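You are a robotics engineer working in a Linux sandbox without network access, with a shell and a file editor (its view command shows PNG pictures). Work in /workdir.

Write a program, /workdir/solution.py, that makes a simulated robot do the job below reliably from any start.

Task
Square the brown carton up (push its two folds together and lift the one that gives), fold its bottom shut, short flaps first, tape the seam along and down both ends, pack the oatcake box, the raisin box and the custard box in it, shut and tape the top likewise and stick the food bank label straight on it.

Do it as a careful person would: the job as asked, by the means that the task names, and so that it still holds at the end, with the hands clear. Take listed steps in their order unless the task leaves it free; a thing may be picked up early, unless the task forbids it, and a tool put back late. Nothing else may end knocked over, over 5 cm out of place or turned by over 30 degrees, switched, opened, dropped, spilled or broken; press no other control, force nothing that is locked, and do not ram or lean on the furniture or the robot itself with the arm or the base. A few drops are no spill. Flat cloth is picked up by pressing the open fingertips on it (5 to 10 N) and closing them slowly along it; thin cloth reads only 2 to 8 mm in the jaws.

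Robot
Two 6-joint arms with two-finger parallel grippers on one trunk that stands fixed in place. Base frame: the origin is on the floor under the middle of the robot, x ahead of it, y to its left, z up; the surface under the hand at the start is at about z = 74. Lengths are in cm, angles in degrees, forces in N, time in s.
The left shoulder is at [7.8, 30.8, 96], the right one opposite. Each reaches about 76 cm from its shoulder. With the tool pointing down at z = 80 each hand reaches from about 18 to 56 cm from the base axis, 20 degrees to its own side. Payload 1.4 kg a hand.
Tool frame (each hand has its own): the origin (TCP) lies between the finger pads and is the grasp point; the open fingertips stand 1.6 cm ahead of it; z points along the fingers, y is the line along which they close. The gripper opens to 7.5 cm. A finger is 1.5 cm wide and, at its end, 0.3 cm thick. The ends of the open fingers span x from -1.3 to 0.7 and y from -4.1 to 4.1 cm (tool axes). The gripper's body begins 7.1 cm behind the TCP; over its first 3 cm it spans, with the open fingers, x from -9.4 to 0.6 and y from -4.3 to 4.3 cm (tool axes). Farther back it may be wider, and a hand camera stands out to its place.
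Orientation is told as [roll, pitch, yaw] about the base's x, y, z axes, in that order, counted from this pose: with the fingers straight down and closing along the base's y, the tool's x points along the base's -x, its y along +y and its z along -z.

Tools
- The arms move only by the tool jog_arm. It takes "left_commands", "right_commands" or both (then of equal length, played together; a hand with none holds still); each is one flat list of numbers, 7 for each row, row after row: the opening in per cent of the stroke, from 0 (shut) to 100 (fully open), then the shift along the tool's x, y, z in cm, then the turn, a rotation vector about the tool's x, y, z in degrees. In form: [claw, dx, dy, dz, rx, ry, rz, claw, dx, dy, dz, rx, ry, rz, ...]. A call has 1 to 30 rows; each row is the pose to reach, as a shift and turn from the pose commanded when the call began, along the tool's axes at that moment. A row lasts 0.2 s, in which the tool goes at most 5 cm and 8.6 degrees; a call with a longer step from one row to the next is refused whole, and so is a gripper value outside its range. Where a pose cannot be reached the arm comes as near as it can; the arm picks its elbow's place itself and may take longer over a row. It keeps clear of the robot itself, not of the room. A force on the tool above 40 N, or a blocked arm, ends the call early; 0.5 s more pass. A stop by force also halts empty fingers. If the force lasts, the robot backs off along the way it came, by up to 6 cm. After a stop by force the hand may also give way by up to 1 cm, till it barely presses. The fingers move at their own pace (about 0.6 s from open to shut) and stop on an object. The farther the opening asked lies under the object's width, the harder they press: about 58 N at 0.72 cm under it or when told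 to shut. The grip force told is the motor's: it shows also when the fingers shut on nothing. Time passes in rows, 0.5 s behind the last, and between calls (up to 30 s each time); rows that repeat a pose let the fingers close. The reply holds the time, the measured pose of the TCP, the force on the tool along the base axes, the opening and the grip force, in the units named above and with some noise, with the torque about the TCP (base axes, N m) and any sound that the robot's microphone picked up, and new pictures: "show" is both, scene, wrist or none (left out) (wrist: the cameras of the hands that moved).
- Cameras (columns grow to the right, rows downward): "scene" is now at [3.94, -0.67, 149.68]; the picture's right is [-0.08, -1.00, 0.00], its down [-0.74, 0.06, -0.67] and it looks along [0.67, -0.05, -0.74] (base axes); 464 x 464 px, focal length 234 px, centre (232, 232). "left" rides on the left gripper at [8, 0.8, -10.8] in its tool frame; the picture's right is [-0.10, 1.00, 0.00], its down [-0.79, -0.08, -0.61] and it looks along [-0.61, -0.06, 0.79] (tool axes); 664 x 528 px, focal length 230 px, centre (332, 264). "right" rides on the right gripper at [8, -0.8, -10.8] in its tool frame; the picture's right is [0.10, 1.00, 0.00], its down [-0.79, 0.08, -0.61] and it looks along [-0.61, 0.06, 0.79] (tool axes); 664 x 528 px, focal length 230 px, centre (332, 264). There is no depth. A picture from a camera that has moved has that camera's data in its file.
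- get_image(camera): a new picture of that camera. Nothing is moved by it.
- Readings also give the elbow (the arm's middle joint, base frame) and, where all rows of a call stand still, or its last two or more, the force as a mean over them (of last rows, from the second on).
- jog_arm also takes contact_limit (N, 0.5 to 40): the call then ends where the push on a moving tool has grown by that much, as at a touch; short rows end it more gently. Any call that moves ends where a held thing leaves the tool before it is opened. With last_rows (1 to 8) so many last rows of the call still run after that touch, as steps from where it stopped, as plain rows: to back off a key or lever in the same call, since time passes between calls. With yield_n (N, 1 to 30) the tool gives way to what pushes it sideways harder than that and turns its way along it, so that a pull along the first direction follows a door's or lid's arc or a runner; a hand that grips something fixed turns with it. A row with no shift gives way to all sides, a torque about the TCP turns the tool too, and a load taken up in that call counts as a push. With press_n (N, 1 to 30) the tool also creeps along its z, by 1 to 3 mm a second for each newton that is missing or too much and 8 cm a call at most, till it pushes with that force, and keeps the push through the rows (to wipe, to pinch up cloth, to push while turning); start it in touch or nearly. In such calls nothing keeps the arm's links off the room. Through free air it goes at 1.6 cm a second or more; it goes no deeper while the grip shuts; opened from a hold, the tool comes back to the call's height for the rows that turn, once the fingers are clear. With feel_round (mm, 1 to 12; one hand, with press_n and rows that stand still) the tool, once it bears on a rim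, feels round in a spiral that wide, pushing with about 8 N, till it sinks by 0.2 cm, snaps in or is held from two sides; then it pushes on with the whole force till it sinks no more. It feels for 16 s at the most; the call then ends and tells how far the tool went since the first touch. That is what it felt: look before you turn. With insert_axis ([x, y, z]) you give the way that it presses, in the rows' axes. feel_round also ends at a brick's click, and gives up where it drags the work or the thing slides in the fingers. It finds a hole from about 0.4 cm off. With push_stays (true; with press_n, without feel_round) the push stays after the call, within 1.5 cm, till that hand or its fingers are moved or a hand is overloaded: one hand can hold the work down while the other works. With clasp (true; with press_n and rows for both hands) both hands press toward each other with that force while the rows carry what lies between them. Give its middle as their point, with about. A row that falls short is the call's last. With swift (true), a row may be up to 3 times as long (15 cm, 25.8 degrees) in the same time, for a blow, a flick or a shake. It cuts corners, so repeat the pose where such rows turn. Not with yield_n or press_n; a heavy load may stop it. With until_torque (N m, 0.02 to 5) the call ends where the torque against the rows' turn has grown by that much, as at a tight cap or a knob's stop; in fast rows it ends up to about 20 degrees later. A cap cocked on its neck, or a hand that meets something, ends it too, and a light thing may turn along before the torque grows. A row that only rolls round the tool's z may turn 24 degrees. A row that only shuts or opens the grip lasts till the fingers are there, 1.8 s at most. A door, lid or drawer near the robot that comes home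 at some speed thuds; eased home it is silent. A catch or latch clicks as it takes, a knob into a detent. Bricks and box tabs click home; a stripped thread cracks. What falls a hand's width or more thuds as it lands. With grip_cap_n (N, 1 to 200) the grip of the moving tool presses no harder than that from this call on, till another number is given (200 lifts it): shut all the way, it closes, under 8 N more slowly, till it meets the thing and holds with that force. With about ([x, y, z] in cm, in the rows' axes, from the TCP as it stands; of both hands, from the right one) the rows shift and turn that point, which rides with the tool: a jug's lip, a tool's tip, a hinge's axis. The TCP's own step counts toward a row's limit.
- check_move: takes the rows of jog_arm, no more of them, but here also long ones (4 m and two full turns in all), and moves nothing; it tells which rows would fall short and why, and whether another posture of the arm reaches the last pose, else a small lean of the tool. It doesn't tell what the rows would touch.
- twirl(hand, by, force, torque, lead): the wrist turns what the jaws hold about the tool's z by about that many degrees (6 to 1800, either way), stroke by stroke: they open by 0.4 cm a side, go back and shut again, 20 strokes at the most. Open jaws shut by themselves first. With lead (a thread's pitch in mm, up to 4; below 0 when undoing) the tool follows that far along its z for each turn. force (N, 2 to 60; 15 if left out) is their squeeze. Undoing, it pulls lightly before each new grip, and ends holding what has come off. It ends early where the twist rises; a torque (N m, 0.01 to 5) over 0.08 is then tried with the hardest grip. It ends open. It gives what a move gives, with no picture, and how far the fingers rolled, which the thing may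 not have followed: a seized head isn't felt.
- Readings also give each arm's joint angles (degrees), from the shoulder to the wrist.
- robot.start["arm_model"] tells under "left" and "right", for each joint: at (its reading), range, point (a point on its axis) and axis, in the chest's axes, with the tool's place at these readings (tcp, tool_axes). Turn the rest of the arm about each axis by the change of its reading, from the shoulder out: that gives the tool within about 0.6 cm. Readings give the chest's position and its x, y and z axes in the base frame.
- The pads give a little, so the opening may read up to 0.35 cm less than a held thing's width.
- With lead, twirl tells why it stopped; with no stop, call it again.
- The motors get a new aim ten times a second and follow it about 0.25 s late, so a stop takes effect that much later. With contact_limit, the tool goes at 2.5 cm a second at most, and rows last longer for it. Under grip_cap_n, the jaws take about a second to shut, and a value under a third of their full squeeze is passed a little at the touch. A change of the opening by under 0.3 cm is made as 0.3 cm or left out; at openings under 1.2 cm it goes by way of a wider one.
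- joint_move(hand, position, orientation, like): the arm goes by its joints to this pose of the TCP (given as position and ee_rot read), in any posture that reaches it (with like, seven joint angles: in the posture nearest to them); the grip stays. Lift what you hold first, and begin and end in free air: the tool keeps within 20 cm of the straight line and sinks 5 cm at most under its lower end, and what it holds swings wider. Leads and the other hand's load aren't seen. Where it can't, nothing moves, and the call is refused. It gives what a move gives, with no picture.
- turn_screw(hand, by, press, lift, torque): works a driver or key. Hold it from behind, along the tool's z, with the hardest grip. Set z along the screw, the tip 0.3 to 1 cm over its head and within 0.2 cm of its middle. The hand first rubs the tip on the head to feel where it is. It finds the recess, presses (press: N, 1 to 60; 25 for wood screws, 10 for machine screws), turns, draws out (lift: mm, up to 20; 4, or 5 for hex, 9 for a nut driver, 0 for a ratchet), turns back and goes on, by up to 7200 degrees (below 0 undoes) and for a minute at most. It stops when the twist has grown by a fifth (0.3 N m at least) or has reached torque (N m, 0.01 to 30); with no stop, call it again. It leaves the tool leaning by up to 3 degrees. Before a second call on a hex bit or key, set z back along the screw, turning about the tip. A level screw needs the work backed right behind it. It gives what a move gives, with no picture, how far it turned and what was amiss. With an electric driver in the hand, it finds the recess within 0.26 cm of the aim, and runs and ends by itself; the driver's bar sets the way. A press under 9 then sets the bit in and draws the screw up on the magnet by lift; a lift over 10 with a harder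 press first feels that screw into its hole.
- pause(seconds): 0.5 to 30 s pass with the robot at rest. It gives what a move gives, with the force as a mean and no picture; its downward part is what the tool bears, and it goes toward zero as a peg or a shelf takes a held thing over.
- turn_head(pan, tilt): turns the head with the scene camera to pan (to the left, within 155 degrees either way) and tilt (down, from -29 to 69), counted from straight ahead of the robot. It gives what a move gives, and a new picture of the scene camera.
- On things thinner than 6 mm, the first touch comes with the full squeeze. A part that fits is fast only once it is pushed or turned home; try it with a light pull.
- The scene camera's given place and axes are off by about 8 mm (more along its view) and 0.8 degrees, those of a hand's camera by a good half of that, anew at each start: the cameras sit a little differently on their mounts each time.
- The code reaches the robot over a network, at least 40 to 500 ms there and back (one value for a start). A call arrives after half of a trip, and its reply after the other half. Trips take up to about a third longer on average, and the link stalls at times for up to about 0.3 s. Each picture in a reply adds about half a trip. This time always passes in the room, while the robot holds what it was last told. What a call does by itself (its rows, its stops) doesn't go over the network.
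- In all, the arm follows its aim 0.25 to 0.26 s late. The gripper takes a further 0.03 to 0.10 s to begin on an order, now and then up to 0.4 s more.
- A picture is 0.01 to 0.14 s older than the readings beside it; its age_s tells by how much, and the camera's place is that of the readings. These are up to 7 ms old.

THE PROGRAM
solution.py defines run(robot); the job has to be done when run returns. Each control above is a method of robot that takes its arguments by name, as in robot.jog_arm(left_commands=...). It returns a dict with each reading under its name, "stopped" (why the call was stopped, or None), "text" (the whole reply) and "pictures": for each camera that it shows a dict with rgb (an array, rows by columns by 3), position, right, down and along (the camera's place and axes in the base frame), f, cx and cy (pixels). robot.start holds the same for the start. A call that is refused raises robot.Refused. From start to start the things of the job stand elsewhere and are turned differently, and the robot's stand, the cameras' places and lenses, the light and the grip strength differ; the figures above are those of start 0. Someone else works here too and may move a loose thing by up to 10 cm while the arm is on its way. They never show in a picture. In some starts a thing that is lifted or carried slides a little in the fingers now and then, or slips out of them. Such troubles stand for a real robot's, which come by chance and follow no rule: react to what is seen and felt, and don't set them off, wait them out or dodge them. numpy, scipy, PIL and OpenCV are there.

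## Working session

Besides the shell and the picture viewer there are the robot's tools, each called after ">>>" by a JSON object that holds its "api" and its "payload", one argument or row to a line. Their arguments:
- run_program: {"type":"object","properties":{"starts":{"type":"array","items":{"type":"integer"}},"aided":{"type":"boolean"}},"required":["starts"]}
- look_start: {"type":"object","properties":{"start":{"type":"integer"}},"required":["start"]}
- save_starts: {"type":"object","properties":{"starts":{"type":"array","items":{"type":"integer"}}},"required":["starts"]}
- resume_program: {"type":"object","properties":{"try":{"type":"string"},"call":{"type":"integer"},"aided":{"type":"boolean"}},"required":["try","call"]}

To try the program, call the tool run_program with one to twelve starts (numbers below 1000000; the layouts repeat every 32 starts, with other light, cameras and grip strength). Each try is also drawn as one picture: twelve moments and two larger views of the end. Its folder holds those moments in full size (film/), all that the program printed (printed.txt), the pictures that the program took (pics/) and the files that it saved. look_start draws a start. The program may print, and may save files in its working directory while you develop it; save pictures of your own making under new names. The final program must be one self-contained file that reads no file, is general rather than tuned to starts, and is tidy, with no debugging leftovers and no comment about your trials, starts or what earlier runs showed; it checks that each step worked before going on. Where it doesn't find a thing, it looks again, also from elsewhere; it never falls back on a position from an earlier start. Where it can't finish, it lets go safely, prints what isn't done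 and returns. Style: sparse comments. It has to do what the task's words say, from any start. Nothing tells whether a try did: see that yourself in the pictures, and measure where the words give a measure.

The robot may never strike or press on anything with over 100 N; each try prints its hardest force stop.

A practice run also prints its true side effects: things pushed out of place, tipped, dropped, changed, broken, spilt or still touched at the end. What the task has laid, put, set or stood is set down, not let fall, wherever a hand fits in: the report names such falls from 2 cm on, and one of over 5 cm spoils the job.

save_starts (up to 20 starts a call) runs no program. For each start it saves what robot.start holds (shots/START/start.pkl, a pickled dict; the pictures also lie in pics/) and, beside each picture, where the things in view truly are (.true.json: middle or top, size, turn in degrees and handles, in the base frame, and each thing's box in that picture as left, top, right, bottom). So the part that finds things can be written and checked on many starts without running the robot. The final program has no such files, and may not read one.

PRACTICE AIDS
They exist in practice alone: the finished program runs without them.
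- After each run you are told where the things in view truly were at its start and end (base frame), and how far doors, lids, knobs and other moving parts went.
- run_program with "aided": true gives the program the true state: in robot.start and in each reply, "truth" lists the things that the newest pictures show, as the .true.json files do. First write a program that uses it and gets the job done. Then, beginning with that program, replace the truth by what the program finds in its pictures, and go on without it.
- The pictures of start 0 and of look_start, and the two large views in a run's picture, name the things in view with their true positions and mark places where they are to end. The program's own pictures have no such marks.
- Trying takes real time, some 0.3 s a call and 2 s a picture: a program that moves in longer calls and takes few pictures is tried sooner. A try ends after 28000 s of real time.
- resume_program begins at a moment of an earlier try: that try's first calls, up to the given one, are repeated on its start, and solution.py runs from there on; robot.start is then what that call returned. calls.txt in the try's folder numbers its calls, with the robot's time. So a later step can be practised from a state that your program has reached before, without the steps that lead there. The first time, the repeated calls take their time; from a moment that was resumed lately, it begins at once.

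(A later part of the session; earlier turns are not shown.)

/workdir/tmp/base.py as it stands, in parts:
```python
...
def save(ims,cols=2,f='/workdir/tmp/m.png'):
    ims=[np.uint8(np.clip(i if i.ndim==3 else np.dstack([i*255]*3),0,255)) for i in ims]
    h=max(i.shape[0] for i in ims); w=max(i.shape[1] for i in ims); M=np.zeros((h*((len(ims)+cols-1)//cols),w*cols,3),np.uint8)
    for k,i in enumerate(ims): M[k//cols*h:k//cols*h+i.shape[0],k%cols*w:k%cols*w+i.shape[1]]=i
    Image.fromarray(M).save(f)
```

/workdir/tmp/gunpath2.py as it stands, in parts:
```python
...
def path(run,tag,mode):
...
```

```bash
cd /workdir && cat > tmp/ends.py <<'E'
import sys,glob,os
from PIL import Image,ImageDraw
ds=sorted(glob.glob(f'/workdir/runs/{sys.argv[1]}_start*'),key=lambda d:int(d.split('start')[1]))
S=4; W,H=85*S,85*S; M=Image.new('RGB',(W*4,H*((len(ds)+3)//4)))
for i,d in enumerate(ds):
    ps=sorted(glob.glob(d+'/pics/*_scene.png'),key=lambda f:int(os.path.basename(f).split('_')[0]))
    p=ps[-2] if os.path.exists(d+'/full.txt') else ps[-1]
    im=Image.open(p).crop((190,165,275,250)).resize((W,H),Image.BICUBIC); ImageDraw.Draw(im).text((3,3),d.split('start')[1],fill='red')
    M.paste(im,(i%4*W,i//4*H))
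M.save('/workdir/tmp/m.png')
E
python3 tmp/ends.py 154; for d in runs/154_start*; do echo -n "$(basename $d) "; grep "^\[taped" $d/full.txt | awk '{printf "%s/%s ", $3,$4}'; grep "^\[done" $d/full.txt | cut -c1-95; done
```

```text
154_start113 1.00/6.00 1.00/6.00 1.00/6.60 1.00/6.60 [done t1343] foo[40.6, 1.4, 84.5] y5 t0 2.28 [3.5 1.1 10.8] 4.52 
154_start65 1.00/5.60 1.00/5.80 1.00/5.60 1.00/5.60 [done t1319] foo[43.3, -0.8, 84.5] y0 t0 0.00 [2. -0.1 10.8] -0.48 
154_start67 1.00/6.00 1.00/6.00 1.00/6.00 1.00/6.00 [done t1524] foo[40.4, -1.2, 84.9] y-174 t5 3.72 [2.3 -0.2 10.8] 5.96 
154_start70 1.00/6.00 1.00/5.80 1.00/6.40 1.00/6.40 [done t1441] foo[41.3, 1.8, 84.5] y180 t0 1.86 [2.4 2.5 10.8] -0.66 
154_start71 1.00/5.00 1.00/5.00 1.00/4.60 1.00/4.80 [done t1187] foo[43.7, -0.9, 84.5] y-176 t0 3.72 [2.5 0.3 10.8] 3.72 
154_start75 1.00/5.80 1.00/6.00 1.00/6.20 1.00/6.20 [done t1484] foo[41.3, -0.9, 84.5] y-175 t0 2.64 [2.7 0.1 10.8] 5.88 
154_start76 1.00/6.00 1.00/6.00 1.00/5.80 1.00/5.60 [done t1432] foo[41.3, -1.6, 84.6] y-180 t0 2.22 [2.3 -0.3 10.8] -0.26 
154_start79 1.00/5.80 1.00/5.80 1.00/6.60 1.00/6.40 [done t1314] foo[43.3, -0.8, 84.6] y-177 t0 -0.42 [2.6 -0.2 10.8] 3.82 
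154_start80 1.00/6.00 1.00/6.00 1.00/6.60 1.00/6.60 [done t1305] foo[44.8, 0.1, 84.6] y-176 t0 1.50 [3.3 0.8 10.8] 3.98 
154_start83 1.00/6.00 1.00/6.00 1.00/6.00 1.00/6.00 [done t1458] foo[41.4, -0.8, 84.6] y2 t0 1.50 [2.5 0.1 10.8] 1.50 
154_start85 1.00/6.00 1.00/5.80 1.00/6.20 1.00/6.20 [done t1614] foo[43.2, -0.3, 84.5] y-171 t0 4.50 [2.5 0.5 10.8] 9.50 
154_start90 1.00/6.00 1.00/6.00 1.00/6.80 1.00/6.80 [done t1431] foo[43.7, 0.8, 84.6] y5 t0 3.36 [3.2 1.5 10.8] 4.60 
```

View /workdir/tmp/m.png

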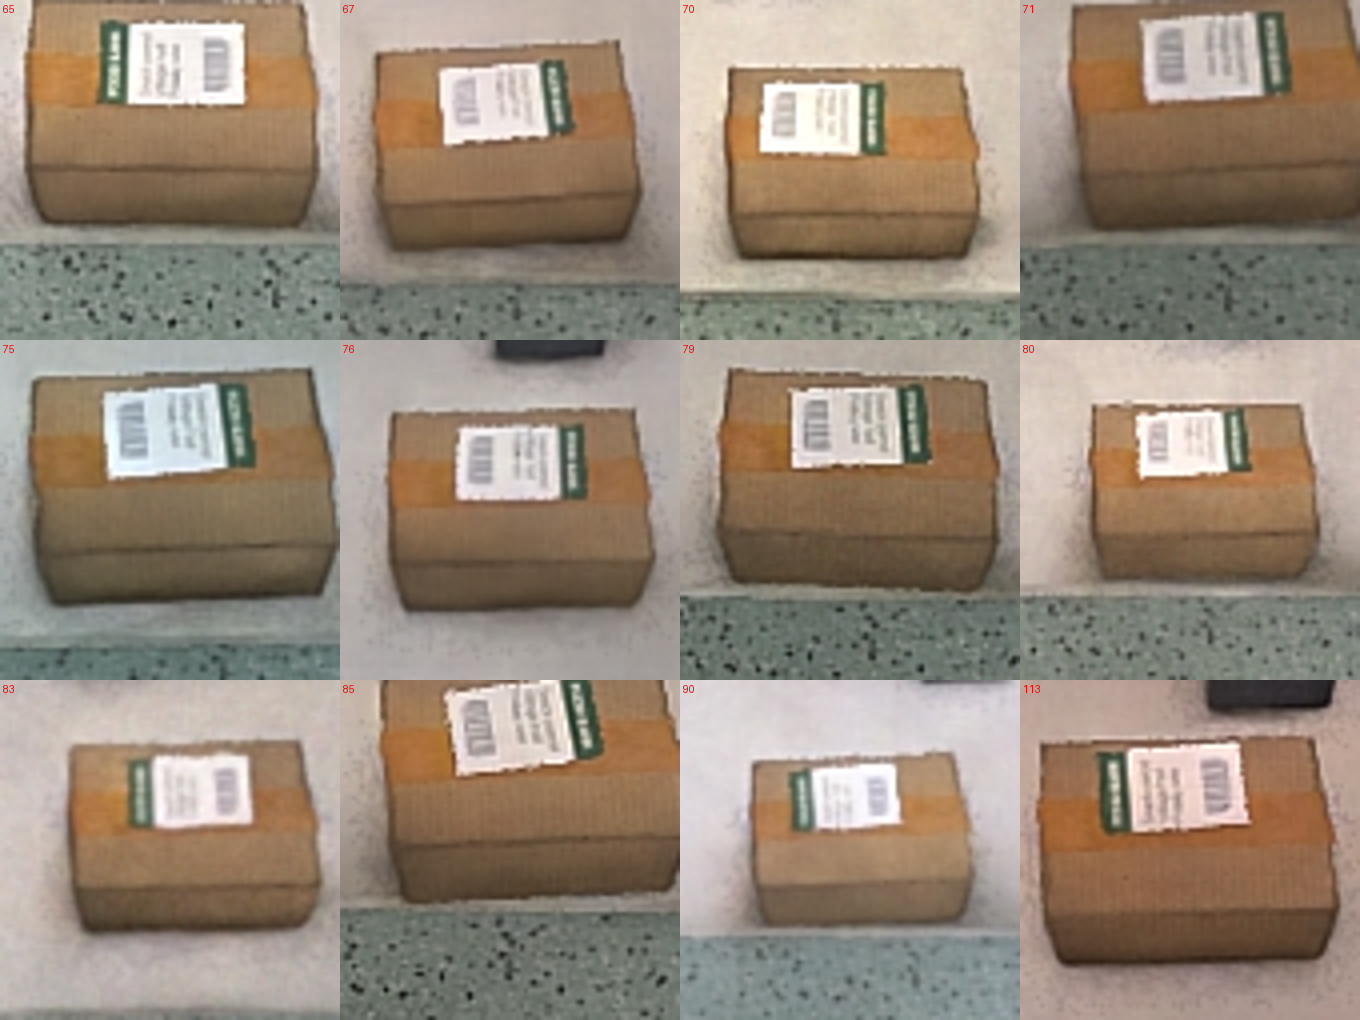

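```bash
cd /workdir && sed -n '/== room/,/== square/p' runs/154_start67/full.txt | grep "^\[carton\|^\[bent\|square_up\|^\[pin " | cut -c1-120; sed -n '/== upright/,/== pack3/p' runs/154_start67/full.txt | grep "^\[pack\|^pack\|==" | sed 's/ [a-z]\{2,3\}=.*//' | awk '/^\[pack/{a=b;b=$0;n++;next}{print a; print b; print}' | cut -c1-120; grep "^\[carton" runs/154_start67/full.txt | awk '{gsub(/[t\]]/,"",$2); if($2>750&&$2<1100)print}' | cut -c1-50 | uniq -f2 | head -12
```

```text
[carton t81] [47.1 -15.1] 0.40 h1.3 a0 fit1.00 
[pin t96] 0.49 0.14 Le[-0.4 0.3 -0.4] Re[0. 0. 1.] lw=2
[carton t98] [47.1 -15.1] 0.40 h1.3 a0 fit0.99 Le[-0.5 0.6 -0.7] Re[0.1 0. 1. ] lw=2
[carton t105] [47.4 -7.3] -0.40 h15.8 a67 fit0.99 Le[-0.5 0.7 -0.7] Re[-1.8 1.2 -0.1] fbf=-2 lw=64
[bent t110] 139 Le[-0.4 0.7 -0.8] Re[-0.2 1.4 -0.5] lw=28
[carton t122] [50.2 5.2] 1.90 h15.8 a31 fit0.98 Le[-0.4 0.7 -0.8] Re[-0.1 -0.1 -0.4] lw=28
[carton t133] [50.1 5.4] 3.70 h15.8 a29 fit0.99 
square_up: the carton is not square
[carton t133] [50.2 5.6] 3.00 h15.8 a29 fit0.99 
[carton t150] [44.9 -7.8] 1.10 h1.3 a1 fit0.99 
[pin t164] 0.52 0.14 Le[-0.2 0.4 -0.4] Re[-0.  0.1 1. ] lw=3
[carton t166] [45.1 -7.8] 0.10 h1.3 a0 fit0.98 Le[-0.3 0.7 -0.6] Re[-0.  0.1 1. ] lw=3
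[carton t173] [45.1 -0. ] 0.10 h15.8 a67 fit0.99 Le[-0.4 0.8 -0.6] Re[-1.4 1.1 0. ] fbf=-2 lw=66
[bent t178] 139 Le[-0.4 0.9 -0.7] Re[-0.1 1.4 -0.5] lw=27
[carton t190] [47.9 11.8] 3.10 h15.8 a29 fit0.98 Le[-0.4 0.9 -0.7] Re[-0. -0. -0.2] lw=27
[carton t201] [47.9 12. ] 3.00 h15.8 a29 fit0.99 
square_up: the carton is not square
[carton t201] [48. 12.] 3.00 h15.8 a29 fit0.99 
[carton t219] [45. -8.] 1.90 h1.3 a2 fit0.99 
[pin t233] 0.53 0.31 Le[-0.3 0.4 -0.2] Re[0. -0. 1.] lw=3
[carton t234] [45. -8.1] 1.90 h1.3 a2 fit0.99 Le[-0.4 0.9 -0.5] Re[0. -0. 1.] lw=3
[carton t241] [44.9 -0.3] 1.10 h15.8 a68 fit0.99 Le[-0.3 0.8 -0.5] Re[-1.5 1.1 -0.1] lw=66
[bent t246] 139 Le[-0.1 0.8 -0.5] Re[-6.1 -0.8 1. ] fbf=-3 lw=135
[carton t258] [45.3 -0.5] 1.90 h15.8 a93 fit1.00 Le[-0.1 0.8 -0.5] Re[-0.1 -0.1 -0.4] lw=92
[carton t271] [45.3 0.2] 1.50 h15.8 a90 fit0.99 


== upright 737.4
[pack t765] oat[35.0, -5.0, 77.2] y-84 t9 Le[-0.1 0.2 0.6]
[pack t770] oat[34.7, -5.0, 76.8] y-84 t3 Le[-0. -0. -0.7]
== pack1 771.2
[pack t822] rai[41.6, -3.4, 77.3] y-83 t18 aside Le[0.1 0.1 0.6]
[pack t828] rai[41.8, -3.1, 76.6] y-79 t4 Le[-0.1 0.1 -0.6]
== pack2 828.5
[pack t858] cus[35.2, -6.2, 84.6] y1 t61 Le[0.4 -0.6 2.6]
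[pack t860] cus[35.3, -6.2, 84.6] y2 t61 Le[0.4 -0.7 5. ]
pack: the custard box does not go in
[pack t902] cus[36.6, -5.8, 83.2] y4 t33 Le[0.5 -0.3 1.2]
[pack t903] cus[36.6, -5.8, 83.2] y4 t33 Le[0.5 -0.3 3.8]
pack: the custard box does not go in
[pack t944] cus[34.7, -6.0, 84.6] y1 t66 Le[0.2 -0.3 2.8]
[pack t946] cus[34.8, -6.1, 84.6] y2 t67 Le[0.2 -0.5 4.8]
pack: the custard box does not go in
[pack t991] cus[34.9, -5.8, 84.6] y2 t63 Le[0.3 -0.3 2.8]
[pack t992] cus[35.0, -6.0, 84.5] y3 t63 Le[0.4 -0.4 4.6]
pack: the custard box does not go in
[pack t1035] cus[34.7, -6.2, 84.6] y1 t68 Le[0.4 -0.6 2.7]
[pack t1036] cus[34.8, -6.2, 84.6] y1 t70 Le[0.5 -0.6 4.6]
pack: the custard box does not go in
[pack t1078] cus[36.4, -5.3, 80.8] y-172 t1 Le[-0.1 -0.2 0.8]
[pack t1082] cus[36.3, -5.1, 80.9] y-172 t3 Le[-0.  0.1 -0.4]
== pack3 1083.1
```

```bash
cd /workdir && wc -l src/*.py && cat src/poses.py
```

```text
   244 src/bot.py
    63 src/dev.py
   479 src/eyes.py
    67 src/fake.py
    14 src/final.py
  1033 src/job.py
   175 src/kin.py
    12 src/main.py
   212 src/poses.py
     4 src/x.py
     7 src/x1.py
     1 src/x2.py
  2311 total


# ---------------------------------------------------------------- the things, and the hands' poses on them

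LONG, WIDE, WALL, FLAP = 11.2, 7.7, 10.1, 7.5
FLAT, TUBE, LYING = A(25.2, 37.4, 1.3), A(25.2, 22.8, 15.8), A(17.9, 22.8, 15.8)
UPTURNED, UPRIGHT = 17.7, 10.6
LONG_STEPS = 12, 18, 24, 30, 36, 43, 50, 58, 66, 74, 82, 90
BOXES = {'oatcake box': A(13, 5.6, 4), 'raisin box': A(10, 5.4, 3.6), 'custard box': A(11, 5.5, 4.2)}
LABEL, FEEDER = A(11.4, 7.6, 7.5), A(11.8, 12, 7.5)
HOLDS = {'oatcake box': (-1, -10), 'raisin box': (0, -10), 'custard box': (-2.2, 0)}
GUN_GRIP = frame(A(cos(60), 0, -sin(60)), A(1, 0, 1))
HEAD = {'pan': 0, 'tilt': 69}
LOOKOUT = {hand: Aim((30, 36 * s, 106), lean(-35 * s, 22), TCP, grip=100) for hand, s in SIDE.items()}
HANDLE, HUB, ROLLER = A(2.3, 0, -0.8), A(12.8, 2.7, 0), A(23.4, -3.4, 0)
GUN_BALLS = np.array([[-4, 0, 0, 2.2], [0, 0, 0, 2.2], [4, 0, 0, 2.2], [*HUB, 5.6], [18, -1, 0, 3.5], [*ROLLER, 2]])


class Gun(Block):
    """The tape gun lying on its side, told by the middle of its handle."""

    def __init__(self, foot, yaw, size=(0, 0, 0)):
        super().__init__(foot, yaw, size)

    def rim(self):
        return np.array([[*self.at(x, y, 2.9), r] for x, y, _, r in GUN_BALLS])

    def gap(self, s):
        return apart(self.rim(), s)


class Tumbled(Gun):
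    """The tape gun in any way that it can come to rest, told by its roll; a lie is its roll and pitch."""
    LIES = (0, 0), (180, 0), (90, 7), (90, -129), (90, 158)

    def __init__(self, foot, yaw, lie):
        super().__init__(foot, yaw)
        self.lie, self.axes = lie, self.W @ rotv(X * lie[0]) @ rotv(Z * lie[1])
        self.hub = self.foot + Z * (5.6 * abs(sin(lie[0])) + 2.9 * abs(cos(lie[0])))

    def at(self, x=0, y=0, z=0):
        return self.hub + self.axes @ (A(x, y, z - 2.9) - HUB)

    def faces(self, eye):
        return (eye - self.hub) @ self.axes[:, 2] > 0


def eased(hand, aim):
    """The aim with the tool leant outward just as far as the arm needs."""
    axis = unit(np.cross(aim.p - A(6, 30 * SIDE[hand], 0), Z))
    leant = (aim.but(R=rotv(axis * tilt) @ aim.R) for tilt in range(0, 46, 3))
    return next((a for a in leant if a.joints(hand)[1] > 3), aim)


def box_aim(box, grasp, up=0, grip=None):
    """grasp: how far the jaws sit from the middle, and their pitch, side lean and turn on the box."""
    shift, pitch, side, turn = grasp
    W = box.W @ rotv(Z * turn)
    R = W @ rpy(side, pitch, 0)
    tcp = W @ A(shift, -side / 60, box.size[2] - 0.4 - abs(side) / 40)
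    return Aim(box.at(z=up), R, -R.T @ tcp, grip=grip)


def pack_grasps(name):
    return [(*HOLDS[name], 0, turn) for turn in (0, 180)]


def pack_way(carton, size, count):
    """The jaws' way down between the standing flaps, for the first, second or third box."""
    z = size[2] + 0.3
    if count == 2:
        return [eased('left', Aim(carton.at(-3.2, -3.3, z + up), carton.W @ DOWN, TCP)) for up in (20, 15, 11, 6.5, 3.7)]
    x, tilt = ((-3.3, 11), (3.6, -13))[count]
    way = [(0, 1.5, 25, 0), (0, 1.5, 15, 0), (0, 1.5, 9.2, 0), (0.8, -1.1, 9.2, 0), (1, -1.2, 7.2, 2), (1, -2.2, z + 1.8, 10), (1, -2.3, z + 0.4, 10)]
    return [eased('left', Aim(carton.at(x * k, y, h), carton.W @ rotv(Y * tilt * k) @ lean(-90, pitch), TCP)) for k, y, h, pitch in way]


def off_body(hand, aims, margin):
    """The first of the aims that keeps so far from the robot's base plate, or else the last."""
    def gap(aim):
        q = aim.joints(hand)[0]
        return off_plate(balls(hand, q + give(hand, q, aim.p, aim.f), (aim.grip or 0) * 0.075))

    return next((aim for aim in aims if gap(aim) > margin), aims[-1])


def drag_aim(flat, hand, z, f=(0, 0, 0)):
    R = lean(-40, 25) if hand == 'left' else lean(15, 15)
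    aim = eased(hand, Aim(flat.at(-2, 14 * SIDE[hand], z), R, f=(0, 0, -6), grip=0))
    return off_body(hand, [aim.but(R=rotv(Y * tilt) @ aim.R) for tilt in range(0, 21, 2)], 2.5).but(f=f)


def pin_aims(flat):
    """The left fingertip on the lower layer's near edge: as it feels its way, and as it holds, leant clear of the rising walls."""
    def aim(x, f, pitch, side=28, roll=100):
        R = rotv(-Y * pitch) @ rotv(-X * side) @ lean(0, 0, -roll)
        return Aim(flat.at(x - 12.6, 6.3), flat.W @ R, f=flat.W @ A(*f), grip=0)

    holds = [aim(1, (3, 0, -19), *way) for way in ((31,), (29,), (28, 30, 95), (28, 32, 90), (26, 32, 90))]
    return off_body('left', [aim(-1.6, (0, 0, -11), pitch) for pitch in range(26, 0, -2)], 0.9), off_body('left', holds, 0.8)


def raise_aim(flat, floor, angle, out=0, f=0):
    """The right hand's lower finger under the fold that gives, with its wall raised to an angle."""
    up, r = np.interp(angle, [0, 20, 60, 90], [0, 0.8, 1.6, 0]), np.interp(angle, [60, 90], [15, 13.4])
    inward = A(0, sin(angle), cos(angle))
    p = A(np.interp(angle, [45, 100], [-9, 1.5]), -3.75 - r * cos(angle), floor + r * sin(angle))
    p -= inward * (0.35 + out) if angle > 60 else Y * out
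    forward = np.interp(flat.at(-10, -18.7)[0], [28, 38], [-8, 22])
    R = rotv(X * np.interp(angle, [0, 30, 80, 140], [48, 45, 25, 20])) @ lean(0, np.interp(angle, [30, 100], [forward, 2]))
    return Aim(flat.at(*p), flat.W @ R, TIP - A(0, 3.8, up), flat.W @ (Y if angle < 90 else inward) * f, 100)


def upend_aim(lying, angle, pitch=None, depth=2.5, up=0.5, grip=0):
    """The right jaws round the upper near flap, with the carton tipped over its far edge by an angle."""
    length = lying.size[0]
    R = rotv(Y * (pitch or np.clip(angle, 27, 84))) @ frame(A(cos(30), sin(30), 0), A(sin(30), -cos(30), 0))
    return Aim(lying.at(length / 2, 0, up) + lying.W @ rotv(Y * angle) @ A(depth - length, -1.5, 15.4), lying.W @ R, TCP, grip=grip)


def corner(carton, skew, far, left):
    """The foot of one corner of the standing carton, with its end walls so many degrees out of square."""
    return carton.at(far * WIDE * cos(skew), left * LONG + far * WIDE * sin(skew))


def flap_axes(carton, hand, long, angle):
    """A folding flap's outward normal, and the way from its crease to its edge."""
    out = carton.W @ (-X if long else Y) * SIDE[hand]
    return np.array([out * cos(angle) + Z * sin(angle), Z * cos(angle) - out * sin(angle)])


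def flap_aim(carton, hinge, hand, long, angle, out=0, push=0, down=0):
    s, axes = SIDE[hand], flap_axes(carton, hand, long, angle)
    if long:
        way = np.interp(carton.foot[0] + carton.yaw * 0.3 + hinge * 0.4, [47, 53], [91, 73])
        out += (s < 0) * 2.3 * cos(way) * max(1 - angle / 45, 0)
        p = carton.at(-s * WIDE, 2 * s - 1 - (hinge == UPRIGHT), hinge) + A(0.5 + out, np.interp(angle, [30, 90], [6, 5.75 + s / 4])) @ axes
        tilt = np.interp(carton.foot[0], [36, 39], [54, 60]) if hinge == UPTURNED else np.interp(angle, [30, 58, 90], [54, 50, 34])
        R, at = lean(0, tilt) if s > 0 else lean(way, 57), TIP
    else:
        p = carton.at(0, s * LONG, hinge - 0.4) + A(0.3 + out, 5.9) @ axes
        R, at = lean(-s * 90, np.interp(angle, [0, 45, 90, 135, 152], [18, 22, 30, 28, 18])), TIP - X * np.interp(angle, [20, 60], [0.7, 0])
    return Aim(p, carton.W @ R, at, -push * axes[0] - Z * down, 100 * (s > 0 or not long))


def hold_aim(carton, hinge, z, f=0, brace=0):
    return Aim(carton.at(0, 8.3, hinge + z), carton.W @ lean(-90, 34), f=carton.W @ A(0, -brace, -f), grip=100)


def swivel_aim(gun, turn, up=0, grip=None):
    return eased('right', Aim(gun.at(2, 0, 2.9 + up), gun.W @ lean(turn, 0), TCP, grip=grip))


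def fallen_aim(gun, turn):
    """The jaws from above, over the roll of a gun on its edge or the handle of one on its side."""
    return eased('right', Aim(gun.hub + Z * 3.8 if gun.lie[0] == 90 else gun.at(2.2, 0, 2.3), gun.W @ lean(turn, 0), TCP, grip=100))


def gun_aim(gun, up=0, grip=100):
    return Aim(gun.at(*HANDLE) + Z * (2.9 + up), gun.W @ GUN_GRIP, TCP, grip=grip)


def roller_aim(carton, hinge, roller, y, z, fy=0, fz=0):
    R = np.column_stack([-Z, -Y, -X]) @ GUN_GRIP
    return Aim(carton.at(0, y, hinge + z), carton.W @ R, roller, carton.W @ A(0, fy, fz), 0)


def inspect_aim(carton, hinge):
    return eased('right', Aim(carton.at(0, -LONG - 11, hinge + 3), carton.W @ lean(90, 55), TCP, grip=100))


def clasp_aim(centre, way, reach, hand, tilt, out=0, f=0, lead=0):
    """A shut fingertip on the wall whose normal heads `way` (the left hand's), or on the one opposite."""
    outward = SIDE[hand] * A(cos(way), sin(way), 0)
    p = centre + outward * (reach + 0.4 + out) + np.cross(Z, outward) * lead
    return eased(hand, Aim(p, lean(-SIDE[hand] * 74, tilt), f=-outward * f, grip=0))


def shove_aim(carton, hand, way, out=0):
    """A shut fingertip by the end of the near wall (way 1) or the far one (way -1)."""
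    s, finger = SIDE[hand], 2.4 if carton.size[2] > 12 else 1.3
    return eased(hand, Aim(carton.at(-way * (WIDE + finger + out), s * 8.3, 7.5), carton.W @ lean(-s * (90 - 6 * way), 52), grip=0))


def topple_aim(carton, edge, hand, angle, out=0, f=0):
    """A shut fingertip on an end wall, turning along as the carton tips over its far edge by an angle."""
    s, k, pitch = SIDE[hand], np.interp(angle, [0, 40], [0, 1]), np.interp(angle, [0, 60, 70, 90], [-42, 16, 16, 6])
    W = rotv(Z * carton.yaw * (1 - k))
    p = carton.at(WIDE) * (1 - k) + edge * k + W @ rotv(Y * angle) @ A(-12.3, s * (LONG + 0.4 + out), 12)
    return Aim(p, W @ rotv(Y * pitch) @ rotv(-X * 42 * s) @ DOWN, f=-W @ Y * s * f, grip=0)


def label_aim(label, hand, depth, up, grip, tilt):
    return Aim(label.at(depth - 5.7, 0, 7.5 + up), label.W @ lean(0, tilt, 90 * SIDE[hand]), grip=grip)


def stick_aim(place, hand, tilt, back, up, grip=0):
    s = SIDE[hand]
    return Aim(place.at(0, s * (3.8 + back), up), place.W @ lean(-90 * s, tilt, 90 * s), grip=grip)


def rub_aim(place, hand, x, y, up, f=0):
    s = SIDE[hand]
    return Aim(place.at(x, s * y, up), place.W @ lean(-90 * s, 40), f=-Z * f, grip=0)


def spacing(a, b):
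    return min(a.gap(b.rim()), b.gap(a.rim()))


def blend(a, b, t, period=180):
    return type(a)(a.foot + (b.foot - a.foot) * t, a.yaw + wrap(b.yaw - a.yaw, period) * t, a.size)
```

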